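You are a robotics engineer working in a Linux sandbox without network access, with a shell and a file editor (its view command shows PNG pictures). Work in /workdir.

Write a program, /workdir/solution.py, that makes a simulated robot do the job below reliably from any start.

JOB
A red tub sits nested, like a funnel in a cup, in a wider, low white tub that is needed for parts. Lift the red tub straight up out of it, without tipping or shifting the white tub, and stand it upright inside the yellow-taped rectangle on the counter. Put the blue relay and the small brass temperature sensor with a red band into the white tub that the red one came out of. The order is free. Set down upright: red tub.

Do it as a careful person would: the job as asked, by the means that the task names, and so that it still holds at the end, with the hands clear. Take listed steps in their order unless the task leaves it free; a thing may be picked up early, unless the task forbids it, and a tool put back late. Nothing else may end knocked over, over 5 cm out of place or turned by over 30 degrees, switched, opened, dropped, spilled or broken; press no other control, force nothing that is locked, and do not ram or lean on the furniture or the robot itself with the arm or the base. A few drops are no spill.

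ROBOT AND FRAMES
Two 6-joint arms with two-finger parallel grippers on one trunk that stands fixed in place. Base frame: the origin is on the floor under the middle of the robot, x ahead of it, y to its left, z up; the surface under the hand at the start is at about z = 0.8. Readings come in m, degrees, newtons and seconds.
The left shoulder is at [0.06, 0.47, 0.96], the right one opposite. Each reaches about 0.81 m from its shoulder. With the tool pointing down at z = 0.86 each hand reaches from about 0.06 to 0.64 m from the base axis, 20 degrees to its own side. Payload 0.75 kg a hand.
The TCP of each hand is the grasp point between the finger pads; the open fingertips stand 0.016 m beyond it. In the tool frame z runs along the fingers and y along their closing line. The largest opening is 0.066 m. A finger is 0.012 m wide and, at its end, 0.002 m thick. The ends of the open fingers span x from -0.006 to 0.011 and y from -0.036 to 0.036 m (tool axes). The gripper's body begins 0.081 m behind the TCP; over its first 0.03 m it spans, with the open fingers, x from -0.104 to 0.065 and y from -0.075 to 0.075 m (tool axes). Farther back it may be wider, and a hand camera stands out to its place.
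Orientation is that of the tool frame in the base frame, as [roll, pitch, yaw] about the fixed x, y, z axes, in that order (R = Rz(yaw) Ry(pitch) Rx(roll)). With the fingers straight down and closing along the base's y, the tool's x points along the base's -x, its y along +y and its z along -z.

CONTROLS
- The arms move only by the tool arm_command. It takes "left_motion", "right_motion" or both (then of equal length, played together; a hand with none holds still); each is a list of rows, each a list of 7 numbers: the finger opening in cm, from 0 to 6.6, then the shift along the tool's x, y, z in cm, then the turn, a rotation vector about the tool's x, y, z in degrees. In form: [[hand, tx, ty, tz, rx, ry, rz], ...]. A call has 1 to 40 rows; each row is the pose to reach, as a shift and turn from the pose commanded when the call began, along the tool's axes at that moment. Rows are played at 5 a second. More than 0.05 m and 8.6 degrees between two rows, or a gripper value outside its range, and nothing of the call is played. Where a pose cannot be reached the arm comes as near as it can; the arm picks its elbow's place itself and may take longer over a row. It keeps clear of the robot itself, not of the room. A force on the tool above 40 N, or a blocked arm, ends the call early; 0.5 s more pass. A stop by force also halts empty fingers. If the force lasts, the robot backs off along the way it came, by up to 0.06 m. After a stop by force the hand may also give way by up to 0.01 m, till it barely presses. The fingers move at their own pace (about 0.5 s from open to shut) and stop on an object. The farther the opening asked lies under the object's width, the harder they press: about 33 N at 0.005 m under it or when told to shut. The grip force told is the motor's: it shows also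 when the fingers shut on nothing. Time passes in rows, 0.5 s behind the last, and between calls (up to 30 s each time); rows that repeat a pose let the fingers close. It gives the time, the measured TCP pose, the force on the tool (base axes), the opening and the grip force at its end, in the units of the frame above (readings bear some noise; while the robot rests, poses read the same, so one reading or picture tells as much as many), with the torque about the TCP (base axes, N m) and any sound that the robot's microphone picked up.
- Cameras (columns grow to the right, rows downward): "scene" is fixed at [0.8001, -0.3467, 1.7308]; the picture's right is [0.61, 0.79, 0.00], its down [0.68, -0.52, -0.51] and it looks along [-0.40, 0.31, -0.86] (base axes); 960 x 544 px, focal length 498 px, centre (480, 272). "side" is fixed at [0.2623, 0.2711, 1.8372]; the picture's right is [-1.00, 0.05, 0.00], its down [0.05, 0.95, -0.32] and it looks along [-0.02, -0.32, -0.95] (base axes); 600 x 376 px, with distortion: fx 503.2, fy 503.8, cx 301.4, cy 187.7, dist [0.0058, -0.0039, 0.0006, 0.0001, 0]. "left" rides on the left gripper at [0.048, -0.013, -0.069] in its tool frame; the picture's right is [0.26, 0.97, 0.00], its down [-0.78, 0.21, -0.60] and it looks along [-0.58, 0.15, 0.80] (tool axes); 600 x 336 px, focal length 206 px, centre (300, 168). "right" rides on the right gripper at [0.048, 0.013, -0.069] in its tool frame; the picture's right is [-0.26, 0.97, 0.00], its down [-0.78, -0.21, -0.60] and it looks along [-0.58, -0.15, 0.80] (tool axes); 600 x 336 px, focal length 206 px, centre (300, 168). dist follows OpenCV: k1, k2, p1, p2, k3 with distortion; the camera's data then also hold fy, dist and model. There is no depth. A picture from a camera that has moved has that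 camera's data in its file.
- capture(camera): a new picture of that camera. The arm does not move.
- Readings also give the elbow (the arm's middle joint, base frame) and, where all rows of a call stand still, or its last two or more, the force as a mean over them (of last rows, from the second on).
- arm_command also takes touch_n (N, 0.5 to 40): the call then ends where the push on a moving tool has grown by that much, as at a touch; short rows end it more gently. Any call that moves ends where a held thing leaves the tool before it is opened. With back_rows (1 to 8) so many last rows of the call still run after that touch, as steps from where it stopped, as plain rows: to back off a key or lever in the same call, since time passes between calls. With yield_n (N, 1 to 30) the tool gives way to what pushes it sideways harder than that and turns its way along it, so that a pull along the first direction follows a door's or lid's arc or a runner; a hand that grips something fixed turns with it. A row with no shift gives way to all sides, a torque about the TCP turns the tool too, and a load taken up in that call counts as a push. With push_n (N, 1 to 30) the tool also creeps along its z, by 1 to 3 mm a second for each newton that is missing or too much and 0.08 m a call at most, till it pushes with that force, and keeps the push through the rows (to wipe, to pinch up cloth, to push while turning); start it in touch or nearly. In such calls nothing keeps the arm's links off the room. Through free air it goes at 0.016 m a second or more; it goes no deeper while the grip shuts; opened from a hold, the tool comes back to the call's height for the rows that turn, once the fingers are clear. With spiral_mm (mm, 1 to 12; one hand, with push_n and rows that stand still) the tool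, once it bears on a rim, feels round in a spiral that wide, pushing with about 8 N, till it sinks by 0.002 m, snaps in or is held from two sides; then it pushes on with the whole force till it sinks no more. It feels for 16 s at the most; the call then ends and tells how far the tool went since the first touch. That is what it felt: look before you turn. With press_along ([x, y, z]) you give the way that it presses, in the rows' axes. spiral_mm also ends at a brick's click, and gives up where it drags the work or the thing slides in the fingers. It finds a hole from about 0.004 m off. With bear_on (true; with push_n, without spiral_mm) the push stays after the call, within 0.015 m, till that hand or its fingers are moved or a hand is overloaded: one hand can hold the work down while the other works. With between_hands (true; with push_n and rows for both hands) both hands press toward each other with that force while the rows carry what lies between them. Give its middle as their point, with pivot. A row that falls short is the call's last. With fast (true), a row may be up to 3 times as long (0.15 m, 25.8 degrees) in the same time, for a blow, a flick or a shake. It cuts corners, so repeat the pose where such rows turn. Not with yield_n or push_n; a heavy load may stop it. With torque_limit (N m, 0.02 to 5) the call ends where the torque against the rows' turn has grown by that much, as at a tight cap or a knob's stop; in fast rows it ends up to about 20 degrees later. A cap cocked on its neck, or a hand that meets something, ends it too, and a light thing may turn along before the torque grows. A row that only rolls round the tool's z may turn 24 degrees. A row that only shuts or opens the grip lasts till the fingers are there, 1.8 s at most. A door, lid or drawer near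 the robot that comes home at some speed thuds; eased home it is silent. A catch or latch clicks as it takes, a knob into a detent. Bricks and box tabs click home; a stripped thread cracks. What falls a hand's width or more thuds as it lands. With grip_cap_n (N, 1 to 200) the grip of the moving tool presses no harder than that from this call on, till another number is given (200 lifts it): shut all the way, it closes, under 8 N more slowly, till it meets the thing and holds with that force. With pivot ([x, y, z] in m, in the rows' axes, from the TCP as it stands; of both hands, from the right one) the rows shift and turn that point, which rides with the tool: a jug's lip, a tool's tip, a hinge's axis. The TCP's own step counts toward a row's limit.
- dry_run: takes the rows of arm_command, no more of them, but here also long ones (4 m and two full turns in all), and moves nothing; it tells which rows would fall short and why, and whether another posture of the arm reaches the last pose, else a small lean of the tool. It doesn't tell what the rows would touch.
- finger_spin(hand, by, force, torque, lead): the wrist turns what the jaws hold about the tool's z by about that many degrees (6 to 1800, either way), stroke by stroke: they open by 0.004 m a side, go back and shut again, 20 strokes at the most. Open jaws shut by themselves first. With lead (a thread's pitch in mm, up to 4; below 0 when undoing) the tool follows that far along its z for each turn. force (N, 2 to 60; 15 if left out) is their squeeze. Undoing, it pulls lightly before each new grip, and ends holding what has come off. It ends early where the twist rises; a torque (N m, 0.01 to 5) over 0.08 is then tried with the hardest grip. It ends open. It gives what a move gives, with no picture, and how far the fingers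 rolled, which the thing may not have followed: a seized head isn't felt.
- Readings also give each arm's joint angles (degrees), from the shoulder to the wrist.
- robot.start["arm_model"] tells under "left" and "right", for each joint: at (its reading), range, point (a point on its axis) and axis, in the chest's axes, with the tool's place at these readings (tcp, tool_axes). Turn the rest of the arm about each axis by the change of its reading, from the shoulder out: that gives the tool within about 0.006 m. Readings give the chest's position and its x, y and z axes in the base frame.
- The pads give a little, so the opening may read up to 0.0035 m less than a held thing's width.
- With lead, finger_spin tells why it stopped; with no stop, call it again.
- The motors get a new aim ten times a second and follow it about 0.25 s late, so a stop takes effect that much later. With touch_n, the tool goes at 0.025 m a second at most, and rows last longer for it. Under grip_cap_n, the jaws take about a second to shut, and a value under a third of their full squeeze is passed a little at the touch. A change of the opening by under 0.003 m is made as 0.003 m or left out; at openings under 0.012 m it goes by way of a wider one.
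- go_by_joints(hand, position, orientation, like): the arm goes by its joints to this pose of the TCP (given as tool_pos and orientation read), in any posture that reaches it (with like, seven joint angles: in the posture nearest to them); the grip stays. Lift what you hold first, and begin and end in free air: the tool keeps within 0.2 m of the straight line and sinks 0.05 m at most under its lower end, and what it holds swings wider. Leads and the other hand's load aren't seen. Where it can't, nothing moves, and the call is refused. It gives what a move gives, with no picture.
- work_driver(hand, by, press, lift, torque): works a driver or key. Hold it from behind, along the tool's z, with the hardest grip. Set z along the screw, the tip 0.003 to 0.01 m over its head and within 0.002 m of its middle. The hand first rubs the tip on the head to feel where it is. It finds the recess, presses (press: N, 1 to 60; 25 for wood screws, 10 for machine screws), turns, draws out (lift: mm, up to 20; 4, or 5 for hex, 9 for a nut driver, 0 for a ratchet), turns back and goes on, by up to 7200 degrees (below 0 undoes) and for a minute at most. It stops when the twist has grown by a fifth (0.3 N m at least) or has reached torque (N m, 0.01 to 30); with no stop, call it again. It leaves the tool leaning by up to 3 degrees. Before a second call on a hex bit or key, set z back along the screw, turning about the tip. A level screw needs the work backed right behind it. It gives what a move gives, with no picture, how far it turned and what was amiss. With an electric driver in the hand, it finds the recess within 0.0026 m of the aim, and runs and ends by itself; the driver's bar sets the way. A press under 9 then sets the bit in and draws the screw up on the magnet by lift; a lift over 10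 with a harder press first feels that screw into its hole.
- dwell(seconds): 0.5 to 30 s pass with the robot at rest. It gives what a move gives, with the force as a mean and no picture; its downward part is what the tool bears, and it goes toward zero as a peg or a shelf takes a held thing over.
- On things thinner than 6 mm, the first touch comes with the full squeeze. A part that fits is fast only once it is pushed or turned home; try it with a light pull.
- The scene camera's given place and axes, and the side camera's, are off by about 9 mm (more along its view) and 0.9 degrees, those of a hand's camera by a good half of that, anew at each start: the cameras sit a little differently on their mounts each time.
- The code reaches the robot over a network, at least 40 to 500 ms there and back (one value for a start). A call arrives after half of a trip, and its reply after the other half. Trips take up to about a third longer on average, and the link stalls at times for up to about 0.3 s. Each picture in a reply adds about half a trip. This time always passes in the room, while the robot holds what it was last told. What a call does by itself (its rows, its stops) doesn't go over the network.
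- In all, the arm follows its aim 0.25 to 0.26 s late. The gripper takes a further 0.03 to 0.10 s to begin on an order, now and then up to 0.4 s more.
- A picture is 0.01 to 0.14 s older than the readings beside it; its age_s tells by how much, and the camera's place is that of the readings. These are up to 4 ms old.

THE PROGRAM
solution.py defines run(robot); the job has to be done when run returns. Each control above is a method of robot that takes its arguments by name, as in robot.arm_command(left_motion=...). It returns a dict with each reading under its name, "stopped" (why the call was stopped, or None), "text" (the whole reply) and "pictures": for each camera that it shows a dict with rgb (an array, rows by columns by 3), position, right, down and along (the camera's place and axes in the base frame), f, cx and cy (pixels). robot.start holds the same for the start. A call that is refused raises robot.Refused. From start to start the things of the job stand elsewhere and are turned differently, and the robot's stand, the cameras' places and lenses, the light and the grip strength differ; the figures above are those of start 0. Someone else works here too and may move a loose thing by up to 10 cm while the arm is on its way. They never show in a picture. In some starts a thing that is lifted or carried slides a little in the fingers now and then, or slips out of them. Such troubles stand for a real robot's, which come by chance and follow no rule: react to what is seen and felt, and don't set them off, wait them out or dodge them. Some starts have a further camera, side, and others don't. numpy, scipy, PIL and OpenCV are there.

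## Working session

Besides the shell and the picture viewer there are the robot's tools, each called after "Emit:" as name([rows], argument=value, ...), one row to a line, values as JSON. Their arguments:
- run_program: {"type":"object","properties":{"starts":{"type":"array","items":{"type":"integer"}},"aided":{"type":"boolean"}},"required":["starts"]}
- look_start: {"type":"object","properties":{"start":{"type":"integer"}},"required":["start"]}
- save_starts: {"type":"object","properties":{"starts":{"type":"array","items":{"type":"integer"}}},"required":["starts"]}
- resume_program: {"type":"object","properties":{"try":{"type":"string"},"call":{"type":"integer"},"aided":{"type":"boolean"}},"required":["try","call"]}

Start 0 reads:
time: 0.0
left_tool_pos: [0.3258, 0.1385, 1.0529]
left_orientation: [179.5, -0.4, -180.0]
left_contact_force: [-0.1, -1.1, 0.6]
left_moment: [0.02, -0.05, -0.01]
left_finger_gap: 0.066
left_grip_force: 0.1
left_joint angles: [51.2, 13.4, 0.0, 73.8, 0.1, 93.5, 51.2]
left_elbow: [0.1401, 0.3709, 1.238]
right_tool_pos: [0.3092, -0.1736, 1.1076]
right_orientation: [-179.6, -0.3, 180.0]
right_contact_force: [-0.2, 0.3, 0.0]
right_moment: [-0.04, 0.01, 0.01]
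right_finger_gap: 0.066
right_grip_force: 0.0
right_joint angles: [49.9, 6.8, 0.0, 72.3, 0.0, 101.5, 49.9]
right_elbow: [0.1208, -0.397, 1.2508]
chest position: [0.0002, 0.0001, 0.96]
chest axes: [[1.0, 0.0, 0.0], [0.0, 1.0, 0.0], [0.0, 0.0, 1.0]]
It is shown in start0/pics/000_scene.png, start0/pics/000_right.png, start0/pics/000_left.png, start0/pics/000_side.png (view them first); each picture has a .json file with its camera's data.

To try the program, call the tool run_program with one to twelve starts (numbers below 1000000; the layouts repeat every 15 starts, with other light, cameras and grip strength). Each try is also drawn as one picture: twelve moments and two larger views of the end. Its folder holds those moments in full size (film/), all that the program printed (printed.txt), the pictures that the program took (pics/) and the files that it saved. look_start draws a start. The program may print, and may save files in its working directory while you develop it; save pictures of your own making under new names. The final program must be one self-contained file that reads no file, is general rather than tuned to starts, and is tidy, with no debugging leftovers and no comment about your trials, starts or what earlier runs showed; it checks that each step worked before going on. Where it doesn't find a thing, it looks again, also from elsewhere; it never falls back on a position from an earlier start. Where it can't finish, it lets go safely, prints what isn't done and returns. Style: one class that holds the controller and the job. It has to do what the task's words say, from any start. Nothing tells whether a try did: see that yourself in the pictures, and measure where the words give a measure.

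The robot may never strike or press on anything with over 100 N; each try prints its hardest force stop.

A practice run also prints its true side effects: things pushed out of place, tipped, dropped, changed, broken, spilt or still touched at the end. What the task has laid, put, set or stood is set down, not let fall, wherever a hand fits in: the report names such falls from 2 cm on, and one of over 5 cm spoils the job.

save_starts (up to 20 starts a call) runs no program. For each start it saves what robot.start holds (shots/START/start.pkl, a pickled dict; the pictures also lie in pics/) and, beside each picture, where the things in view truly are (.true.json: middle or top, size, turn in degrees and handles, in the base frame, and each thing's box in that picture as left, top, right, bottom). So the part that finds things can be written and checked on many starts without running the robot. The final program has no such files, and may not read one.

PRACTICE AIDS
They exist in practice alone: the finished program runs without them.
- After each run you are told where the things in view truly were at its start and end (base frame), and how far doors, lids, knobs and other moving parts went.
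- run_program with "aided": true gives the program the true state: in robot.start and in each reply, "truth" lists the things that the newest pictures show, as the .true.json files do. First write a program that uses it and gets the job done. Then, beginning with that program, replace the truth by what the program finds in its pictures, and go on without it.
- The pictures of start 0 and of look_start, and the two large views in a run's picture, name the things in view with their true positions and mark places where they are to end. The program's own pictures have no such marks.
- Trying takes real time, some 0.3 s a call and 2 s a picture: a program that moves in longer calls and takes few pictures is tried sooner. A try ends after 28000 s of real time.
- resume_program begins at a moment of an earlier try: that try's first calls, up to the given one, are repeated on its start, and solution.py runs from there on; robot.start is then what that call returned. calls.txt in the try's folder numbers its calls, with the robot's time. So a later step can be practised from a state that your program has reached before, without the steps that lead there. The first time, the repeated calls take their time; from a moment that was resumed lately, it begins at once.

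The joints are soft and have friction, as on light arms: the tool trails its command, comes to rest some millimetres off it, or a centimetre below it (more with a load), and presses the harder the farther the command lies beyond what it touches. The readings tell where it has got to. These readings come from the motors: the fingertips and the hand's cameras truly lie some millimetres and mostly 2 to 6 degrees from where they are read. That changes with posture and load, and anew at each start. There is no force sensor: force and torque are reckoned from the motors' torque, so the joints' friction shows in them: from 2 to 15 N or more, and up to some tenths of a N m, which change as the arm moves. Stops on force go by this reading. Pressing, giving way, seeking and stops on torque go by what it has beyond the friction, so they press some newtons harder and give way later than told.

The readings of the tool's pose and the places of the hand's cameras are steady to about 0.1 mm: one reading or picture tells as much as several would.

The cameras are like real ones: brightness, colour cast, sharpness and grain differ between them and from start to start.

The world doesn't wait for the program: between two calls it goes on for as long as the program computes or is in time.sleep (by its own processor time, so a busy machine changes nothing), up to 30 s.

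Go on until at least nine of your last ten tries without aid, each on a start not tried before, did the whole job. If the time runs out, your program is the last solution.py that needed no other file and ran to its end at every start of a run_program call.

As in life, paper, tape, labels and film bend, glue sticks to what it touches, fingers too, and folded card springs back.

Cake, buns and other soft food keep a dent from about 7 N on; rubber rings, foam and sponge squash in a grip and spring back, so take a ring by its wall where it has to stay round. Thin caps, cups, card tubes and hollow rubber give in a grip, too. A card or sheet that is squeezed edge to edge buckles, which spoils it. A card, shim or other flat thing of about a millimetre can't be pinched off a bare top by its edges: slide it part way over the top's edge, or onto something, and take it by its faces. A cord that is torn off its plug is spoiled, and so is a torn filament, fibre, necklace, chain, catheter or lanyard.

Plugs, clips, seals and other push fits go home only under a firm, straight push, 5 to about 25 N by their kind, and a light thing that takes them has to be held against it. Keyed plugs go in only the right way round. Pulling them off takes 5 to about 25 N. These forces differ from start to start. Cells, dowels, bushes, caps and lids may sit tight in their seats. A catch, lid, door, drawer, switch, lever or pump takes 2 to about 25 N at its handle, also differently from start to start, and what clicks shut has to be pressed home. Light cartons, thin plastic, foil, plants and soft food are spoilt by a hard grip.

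```bash
cd /workdir; ls -laR . | head -50; cat start0/pics/*.json; nproc; free -g; python3 -c "import cv2,numpy,scipy;print(cv2.__version__,numpy.__version__,scipy.__version__)"; pip list 2>/dev/null
```

```text
.:
total 16
drwxr-xr-x  4 agent agent 4096 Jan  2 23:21 .
drwxr-xr-x 22 root  root  4096 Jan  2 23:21 ..
drwxr-xr-x  2 agent agent 4096 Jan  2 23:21 pics
drwxr-xr-x  3 agent agent 4096 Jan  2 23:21 start0

./pics:
total 8
drwxr-xr-x 2 agent agent 4096 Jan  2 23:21 .
drwxr-xr-x 4 agent agent 4096 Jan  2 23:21 ..

./start0:
total 12
drwxr-xr-x 3 agent agent 4096 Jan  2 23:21 .
drwxr-xr-x 4 agent agent 4096 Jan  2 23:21 ..
drwxr-xr-x 2 agent agent 4096 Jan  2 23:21 pics

./start0/pics:
total 1672
drwxr-xr-x 2 agent agent   4096 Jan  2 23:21 .
drwxr-xr-x 3 agent agent   4096 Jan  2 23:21 ..
-rw-r--r-- 1 agent agent    196 Jan  1  1970 000_left.json
-rw-r--r-- 1 agent agent 297081 Jan  1  1970 000_left.png
-rw-r--r-- 1 agent agent    200 Jan  1  1970 000_right.json
-rw-r--r-- 1 agent agent 297103 Jan  1  1970 000_right.png
-rw-r--r-- 1 agent agent    197 Jan  1  1970 000_scene.json
-rw-r--r-- 1 agent agent 788129 Jan  1  1970 000_scene.png
-rw-r--r-- 1 agent agent    275 Jan  1  1970 000_side.json
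-rw-r--r-- 1 agent agent 295647 Jan  1  1970 000_side.png
{"position": [0.2783, 0.1263, 1.1216], "right": [-0.256, 0.9667, 0.0093], "down": [0.7802, 0.201, 0.5923], "along": [0.5706, 0.1588, -0.8056], "f": 205.6, "cx": 300.0, "cy": 168.0, "age_s": 0.047}{"position": [0.2613, -0.1607, 1.1775], "right": [0.2563, 0.9665, -0.0095], "down": [0.7796, -0.2009, 0.5932], "along": [0.5714, -0.1594, -0.805], "f": 205.6, "cx": 300.0, "cy": 168.0, "age_s": 0.043}{"position": [0.8001, -0.3467, 1.7308], "right": [0.6088, 0.7934, 0.0], "down": [0.6834, -0.5244, -0.5079], "along": [-0.4029, 0.3092, -0.8614], "f": 497.8, "cx": 480.0, "cy": 272.0, "age_s": 0.06}{"position": [0.2623, 0.2711, 1.8372], "right": [-0.9985, 0.0547, 0.0], "down": [0.0519, 0.9465, -0.3184], "along": [-0.0174, -0.3179, -0.948], "f": 503.2, "cx": 301.4, "cy": 187.7, "fy": 503.8, "dist": [0.0058, -0.0039, 0.0006, 0.0001, 0], "model": "radial", "age_s": 0.076}2
               total        used        free      shared  buff/cache   available
Mem:               3           0           3           0           0           3
Swap:              0           0           0
4.12.0 2.3.5 1.16.1
```

View /workdir/start0/pics/000_scene.png

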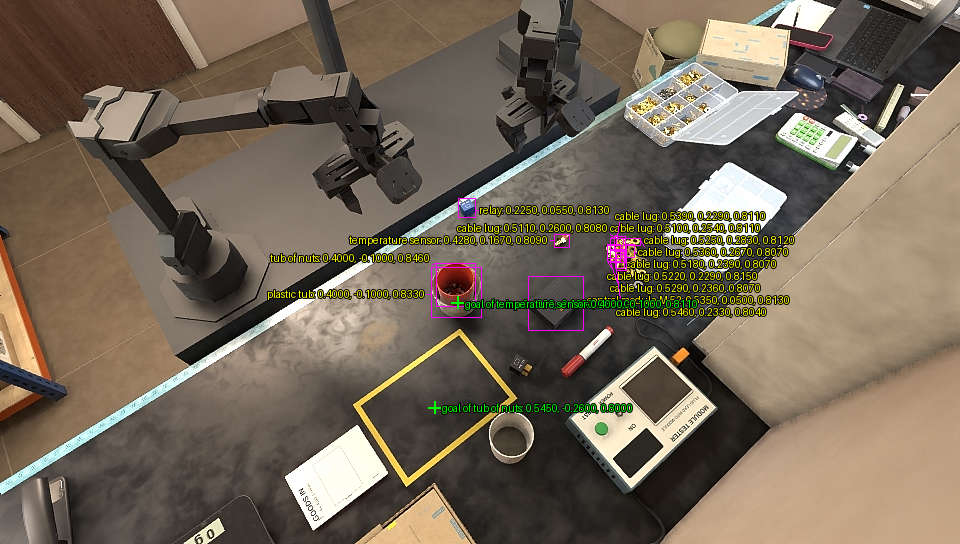

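View /workdir/start0/pics/000_right.png

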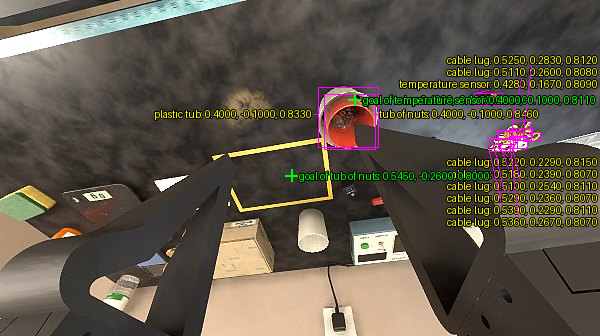

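View /workdir/start0/pics/000_left.png

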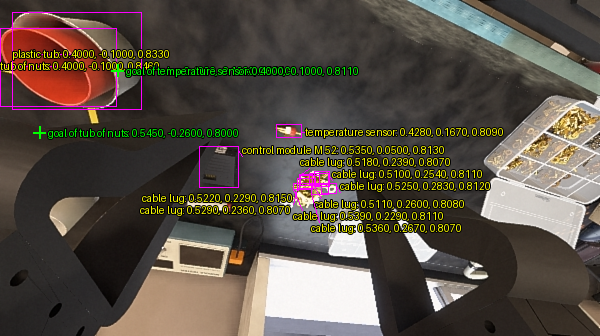

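View /workdir/start0/pics/000_side.png

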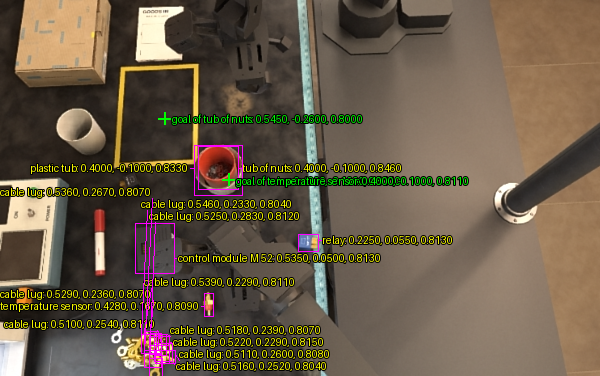

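Emit:
save_starts(starts=[0,1,2,3,4,5,6,7,8,9,10,11,12,13,14,15,16,17,18,19])

```text
shots/0: start.pkl, pics/000_scene.true.json, pics/000_right.true.json, pics/000_left.true.json, pics/000_side.true.json
shots/1: start.pkl, pics/000_scene.true.json, pics/000_right.true.json, pics/000_left.true.json, pics/000_side.true.json
shots/2: start.pkl, pics/000_scene.true.json, pics/000_right.true.json, pics/000_left.true.json, pics/000_side.true.json
shots/3: start.pkl, pics/000_scene.true.json, pics/000_right.true.json, pics/000_left.true.json, pics/000_side.true.json
shots/4: start.pkl, pics/000_scene.true.json, pics/000_right.true.json, pics/000_left.true.json, pics/000_side.true.json
shots/5: start.pkl, pics/000_scene.true.json, pics/000_right.true.json, pics/000_left.true.json, pics/000_side.true.json
shots/6: start.pkl, pics/000_scene.true.json, pics/000_right.true.json, pics/000_left.true.json, pics/000_side.true.json
shots/7: start.pkl, pics/000_scene.true.json, pics/000_right.true.json, pics/000_left.true.json, pics/000_side.true.json
shots/8: start.pkl, pics/000_scene.true.json, pics/000_right.true.json, pics/000_left.true.json, pics/000_side.true.json
shots/9: start.pkl, pics/000_scene.true.json, pics/000_right.true.json, pics/000_left.true.json, pics/000_side.true.json
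shots/10: start.pkl, pics/000_scene.true.json, pics/000_right.true.json, pics/000_left.true.json, pics/000_side.true.json
shots/11: start.pkl, pics/000_scene.true.json, pics/000_right.true.json, pics/000_left.true.json, pics/000_side.true.json
shots/12: start.pkl, pics/000_scene.true.json, pics/000_right.true.json, pics/000_left.true.json, pics/000_side.true.json
shots/13: start.pkl, pics/000_scene.true.json, pics/000_right.true.json, pics/000_left.true.json, pics/000_side.true.json
shots/14: start.pkl, pics/000_scene.true.json, pics/000_right.true.json, pics/000_left.true.json, pics/000_side.true.json
shots/15: start.pkl, pics/000_scene.true.json, pics/000_right.true.json, pics/000_left.true.json, pics/000_side.true.json
shots/16: start.pkl, pics/000_scene.true.json, pics/000_right.true.json, pics/000_left.true.json, pics/000_side.true.json
shots/17: start.pkl, pics/000_scene.true.json, pics/000_right.true.json, pics/000_left.true.json, pics/000_side.true.json
shots/18: start.pkl, pics/000_scene.true.json, pics/000_right.true.json, pics/000_left.true.json, pics/000_side.true.json
shots/19: start.pkl, pics/000_scene.true.json, pics/000_right.true.json, pics/000_left.true.json, pics/000_side.true.json
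```

```bash
cd /workdir; ls -R shots/0; cat shots/0/pics/000_scene.true.json; python3 -c "
import pickle
d=pickle.load(open('shots/0/start.pkl','rb'))
for k,v in d.items():
    if k=='pictures':
        for c,p in v.items(): print(c,{a:(b if a!='rgb' else b.shape) for a,b in p.items()})
    else: print(k,':',v)
"
```

```text
shots/0:
pics
start.pkl

shots/0/pics:
000_left.json
000_left.png
000_left.true.json
000_right.json
000_right.png
000_right.true.json
000_scene.json
000_scene.png
000_scene.true.json
000_side.json
000_side.png
000_side.true.json
{"time_s": 0.0, "things": [{"name": "tub of nuts", "centre": [0.4, -0.1, 0.846], "size": [0.074, 0.072, 0.085], "yaw": -90.0, "tilt": 0, "foot_top_z": [0.804, 0.889], "box": [436, 263, 475, 306]}, {"name": "packing area", "top": [0.545, -0.26, 0.8], "size": [0.25, 0.18], "yaw": -90.0}, {"name": "relay", "centre": [0.225, 0.055, 0.813], "size": [0.028, 0.037, 0.026], "yaw": 82.0, "tilt": 0, "foot_top_z": [0.8, 0.826], "box": [458, 198, 475, 217]}, {"name": "plastic tub", "centre": [0.4, -0.1, 0.833], "size": [0.098, 0.096, 0.067], "yaw": -90.0, "tilt": 0, "foot_top_z": [0.8, 0.867], "box": [431, 267, 481, 317]}, {"name": "temperature sensor", "centre": [0.428, 0.167, 0.809], "size": [0.021, 0.044, 0.018], "yaw": 3.0, "tilt": 0, "foot_top_z": [0.8, 0.818], "box": [554, 234, 569, 247]}, {"name": "cable lug", "centre": [0.522, 0.229, 0.815], "size": [0.039, 0.017, 0.008], "yaw": 172.0, "tilt": 50, "foot_top_z": [0.803, 0.827], "box": [607, 244, 620, 261]}, {"name": "cable lug", "centre": [0.518, 0.239, 0.807], "size": [0.039, 0.017, 0.008], "yaw": 96.0, "tilt": 28, "foot_top_z": [0.797, 0.818], "box": [607, 245, 622, 258]}, {"name": "cable lug", "centre": [0.51, 0.254, 0.811], "size": [0.039, 0.017, 0.008], "yaw": -95.0, "tilt":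 55, "foot_top_z": [0.801, 0.82], "box": [610, 238, 625, 249]}, {"name": "cable lug", "centre": [0.511, 0.26, 0.808], "size": [0.039, 0.017, 0.008], "yaw": -27.0, "tilt": 25, "foot_top_z": [0.797, 0.818], "box": [614, 236, 625, 251]}, {"name": "control module M 52", "centre": [0.535, 0.05, 0.813], "size": [0.088, 0.07, 0.026], "yaw": -84.0, "tilt": 0, "foot_top_z": [0.8, 0.826], "box": [528, 276, 583, 330]}, {"name": "cable lug", "centre": [0.529, 0.236, 0.807], "size": [0.039, 0.017, 0.008], "yaw": 95.0, "tilt": 28, "foot_top_z": [0.797, 0.817], "box": [610, 250, 625, 262]}, {"name": "cable lug", "centre": [0.539, 0.229, 0.811], "size": [0.039, 0.017, 0.008], "yaw": 127.0, "tilt": 19, "foot_top_z": [0.801, 0.822], "box": [615, 250, 624, 268]}, {"name": "cable lug", "centre": [0.516, 0.252, 0.804], "size": [0.039, 0.017, 0.008], "yaw": -139.0, "tilt": 0, "foot_top_z": [0.8, 0.808]}, {"name": "cable lug", "centre": [0.525, 0.283, 0.812], "size": [0.039, 0.017, 0.008], "yaw": 69.0, "tilt": 9, "foot_top_z": [0.806, 0.818], "box": [623, 238, 640, 245]}, {"name": "cable lug", "centre": [0.546, 0.233, 0.804], "size": [0.039, 0.017, 0.008], "yaw": -63.0, "tilt": 0, "foot_top_z": [0.8, 0.808], "box": [616, 254, 626, 270]}, {"name": "cable lug", "centre": [0.536, 0.267, 0.807], "size": [0.039, 0.017, 0.008], "yaw": -44.0, "tilt": 33, "foot_top_z": [0.796, 0.818], "box": [626, 244, 634, 257]}]}stopped : None
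text : time: 0.0
left_tool_pos: [0.3258, 0.1385, 1.0529]
left_orientation: [179.5, -0.4, -180.0]
left_contact_force: [-0.1, -1.1, 0.6]
left_moment: [0.02, -0.05, -0.01]
left_finger_gap: 0.066
left_grip_force: 0.1
left_joint angles: [51.2, 13.4, 0.0, 73.8, 0.1, 93.5, 51.2]
left_elbow: [0.1401, 0.3709, 1.238]
right_tool_pos: [0.3092, -0.1736, 1.1076]
right_orientation: [-179.6, -0.3, 180.0]
right_contact_force: [-0.2, 0.3, 0.0]
right_moment: [-0.04, 0.01, 0.01]
right_finger_gap: 0.066
right_grip_force: 0.0
right_joint angles: [49.9, 6.8, 0.0, 72.3, 0.0, 101.5, 49.9]
right_elbow: [0.1208, -0.397, 1.2508]
chest position: [0.0002, 0.0001, 0.96]
chest axes: [[1.0, 0.0, 0.0], [0.0, 1.0, 0.0], [0.0, 0.0, 1.0]]
time : 0.0
left_tool_pos : [0.3258, 0.1385, 1.0529]
left_orientation : [179.5, -0.4, -180.0]
left_contact_force : [-0.1, -1.1, 0.6]
left_moment : [0.02, -0.05, -0.01]
left_finger_gap : 0.066
left_grip_force : 0.1
left_joint angles : [51.2, 13.4, 0.0, 73.8, 0.1, 93.5, 51.2]
left_elbow : [0.1401, 0.3709, 1.238]
right_tool_pos : [0.3092, -0.1736, 1.1076]
right_orientation : [-179.6, -0.3, 180.0]
right_contact_force : [-0.2, 0.3, 0.0]
right_moment : [-0.04, 0.01, 0.01]
right_finger_gap : 0.066
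right_grip_force : 0.0
right_joint angles : [49.9, 6.8, 0.0, 72.3, 0.0, 101.5, 49.9]
right_elbow : [0.1208, -0.397, 1.2508]
chest position : [0.0002, 0.0001, 0.96]
chest axes : [[1.0, 0.0, 0.0], [0.0, 1.0, 0.0], [0.0, 0.0, 1.0]]
scene {'position': array([ 0.8001, -0.3467,  1.7308]), 'right': array([0.6088, 0.7934, 0.    ]), 'down': array([ 0.6834, -0.5244, -0.5079]), 'along': array([-0.4029,  0.3092, -0.8614]), 'f': 497.8, 'cx': 480.0, 'cy': 272.0, 'age_s': 0.06, 'rgb': (544, 960, 3)}
right {'position': array([ 0.2613, -0.1607,  1.1775]), 'right': array([ 0.2563,  0.9665, -0.0095]), 'down': array([ 0.7796, -0.2009,  0.5932]), 'along': array([ 0.5714, -0.1594, -0.805 ]), 'f': 205.6, 'cx': 300.0, 'cy': 168.0, 'age_s': 0.043, 'rgb': (336, 600, 3)}
left {'position': array([0.2783, 0.1263, 1.1216]), 'right': array([-0.256 ,  0.9667,  0.0093]), 'down': array([0.7802, 0.201 , 0.5923]), 'along': array([ 0.5706,  0.1588, -0.8056]), 'f': 205.6, 'cx': 300.0, 'cy': 168.0, 'age_s': 0.047, 'rgb': (336, 600, 3)}
side {'position': array([0.2623, 0.2711, 1.8372]), 'right': array([-0.9985,  0.0547,  0.    ]), 'down': array([ 0.0519,  0.9465, -0.3184]), 'along': array([-0.0174, -0.3179, -0.948 ]), 'f': 503.2, 'cx': 301.4, 'cy': 187.7, 'fy': 503.8, 'dist': array([ 0.0058, -0.0039,  0.0006,  0.0001,  0.    ]), 'model': 'radial', 'age_s': 0.076, 'rgb': (376, 600, 3)}
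arm_model : {'left': {'at': [51.24, 13.39, 0.0, 73.78, 0.06, 93.47, 51.21], 'range': [[-175.0, 175.0], [-104.0, 70.0], [0.0, 0.0], [2.0, 178.0], [-175.0, 175.0], [-105.0, 126.0], [-175.0, 175.0]], 'point': [[0.06, 0.47, -0.0481], [0.06, 0.47, 0.0], [0.06, 0.47, 0.0], [0.1398, 0.3707, 0.2781], [0.2648, 0.2149, 0.2879], [0.3274, 0.137, 0.2928], [0.3265, 0.1379, 0.1881]], 'axis': [[0.0, 0.0, -1.0], [0.7798, 0.6261, 0.0], [0.0, 0.0, 0.0], [0.7798, 0.6261, 0.0], [-0.6253, 0.7788, -0.0493], [0.7798, 0.626, -0.001], [0.0078, -0.0081, 0.9999]], 'slides': [False, False, False, False, False, False, False], 'tcp': [0.3259, 0.1386, 0.0931], 'tool_axes': [[-1.0, -0.0003, 0.007], [-0.0003, 1.0, 0.0081], [-0.007, 0.0081, -0.9999]]}, 'right': {'at': [49.92, 6.82, 0.0, 72.3, 0.03, 101.46, 49.89], 'range': [[-175.0, 175.0], [-104.0, 70.0], [0.0, 0.0], [2.0, 178.0], [-175.0, 175.0], [-105.0, 126.0], [-175.0, 175.0]], 'point': [[0.06, -0.47, -0.048], [0.06, -0.47, 0.0], [0.06, -0.47, 0.0], [0.121, -0.3975, 0.2908], [0.2475, -0.2472, 0.3285], [0.3107, -0.1721, 0.3474], [0.31, -0.1728, 0.2427]], 'axis': [[0.0, 0.0, 1.0], [-0.7652, 0.6438, 0.0], [0.0, 0.0, 0.0], [-0.7652, 0.6438, 0.0], [0.6323, 0.7514, 0.1887], [-0.7652, 0.6438, 0.0005], [-0.0069, -0.0075, -0.9999]], 'slides': [False, False, False, False, False, False, False], 'tcp': [0.3094, -0.1735, 0.1477], 'tool_axes': [[-1.0, 0.0002, 0.0061], [0.0001, 1.0, -0.0075], [-0.0061, -0.0075, -1.0]]}}
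```

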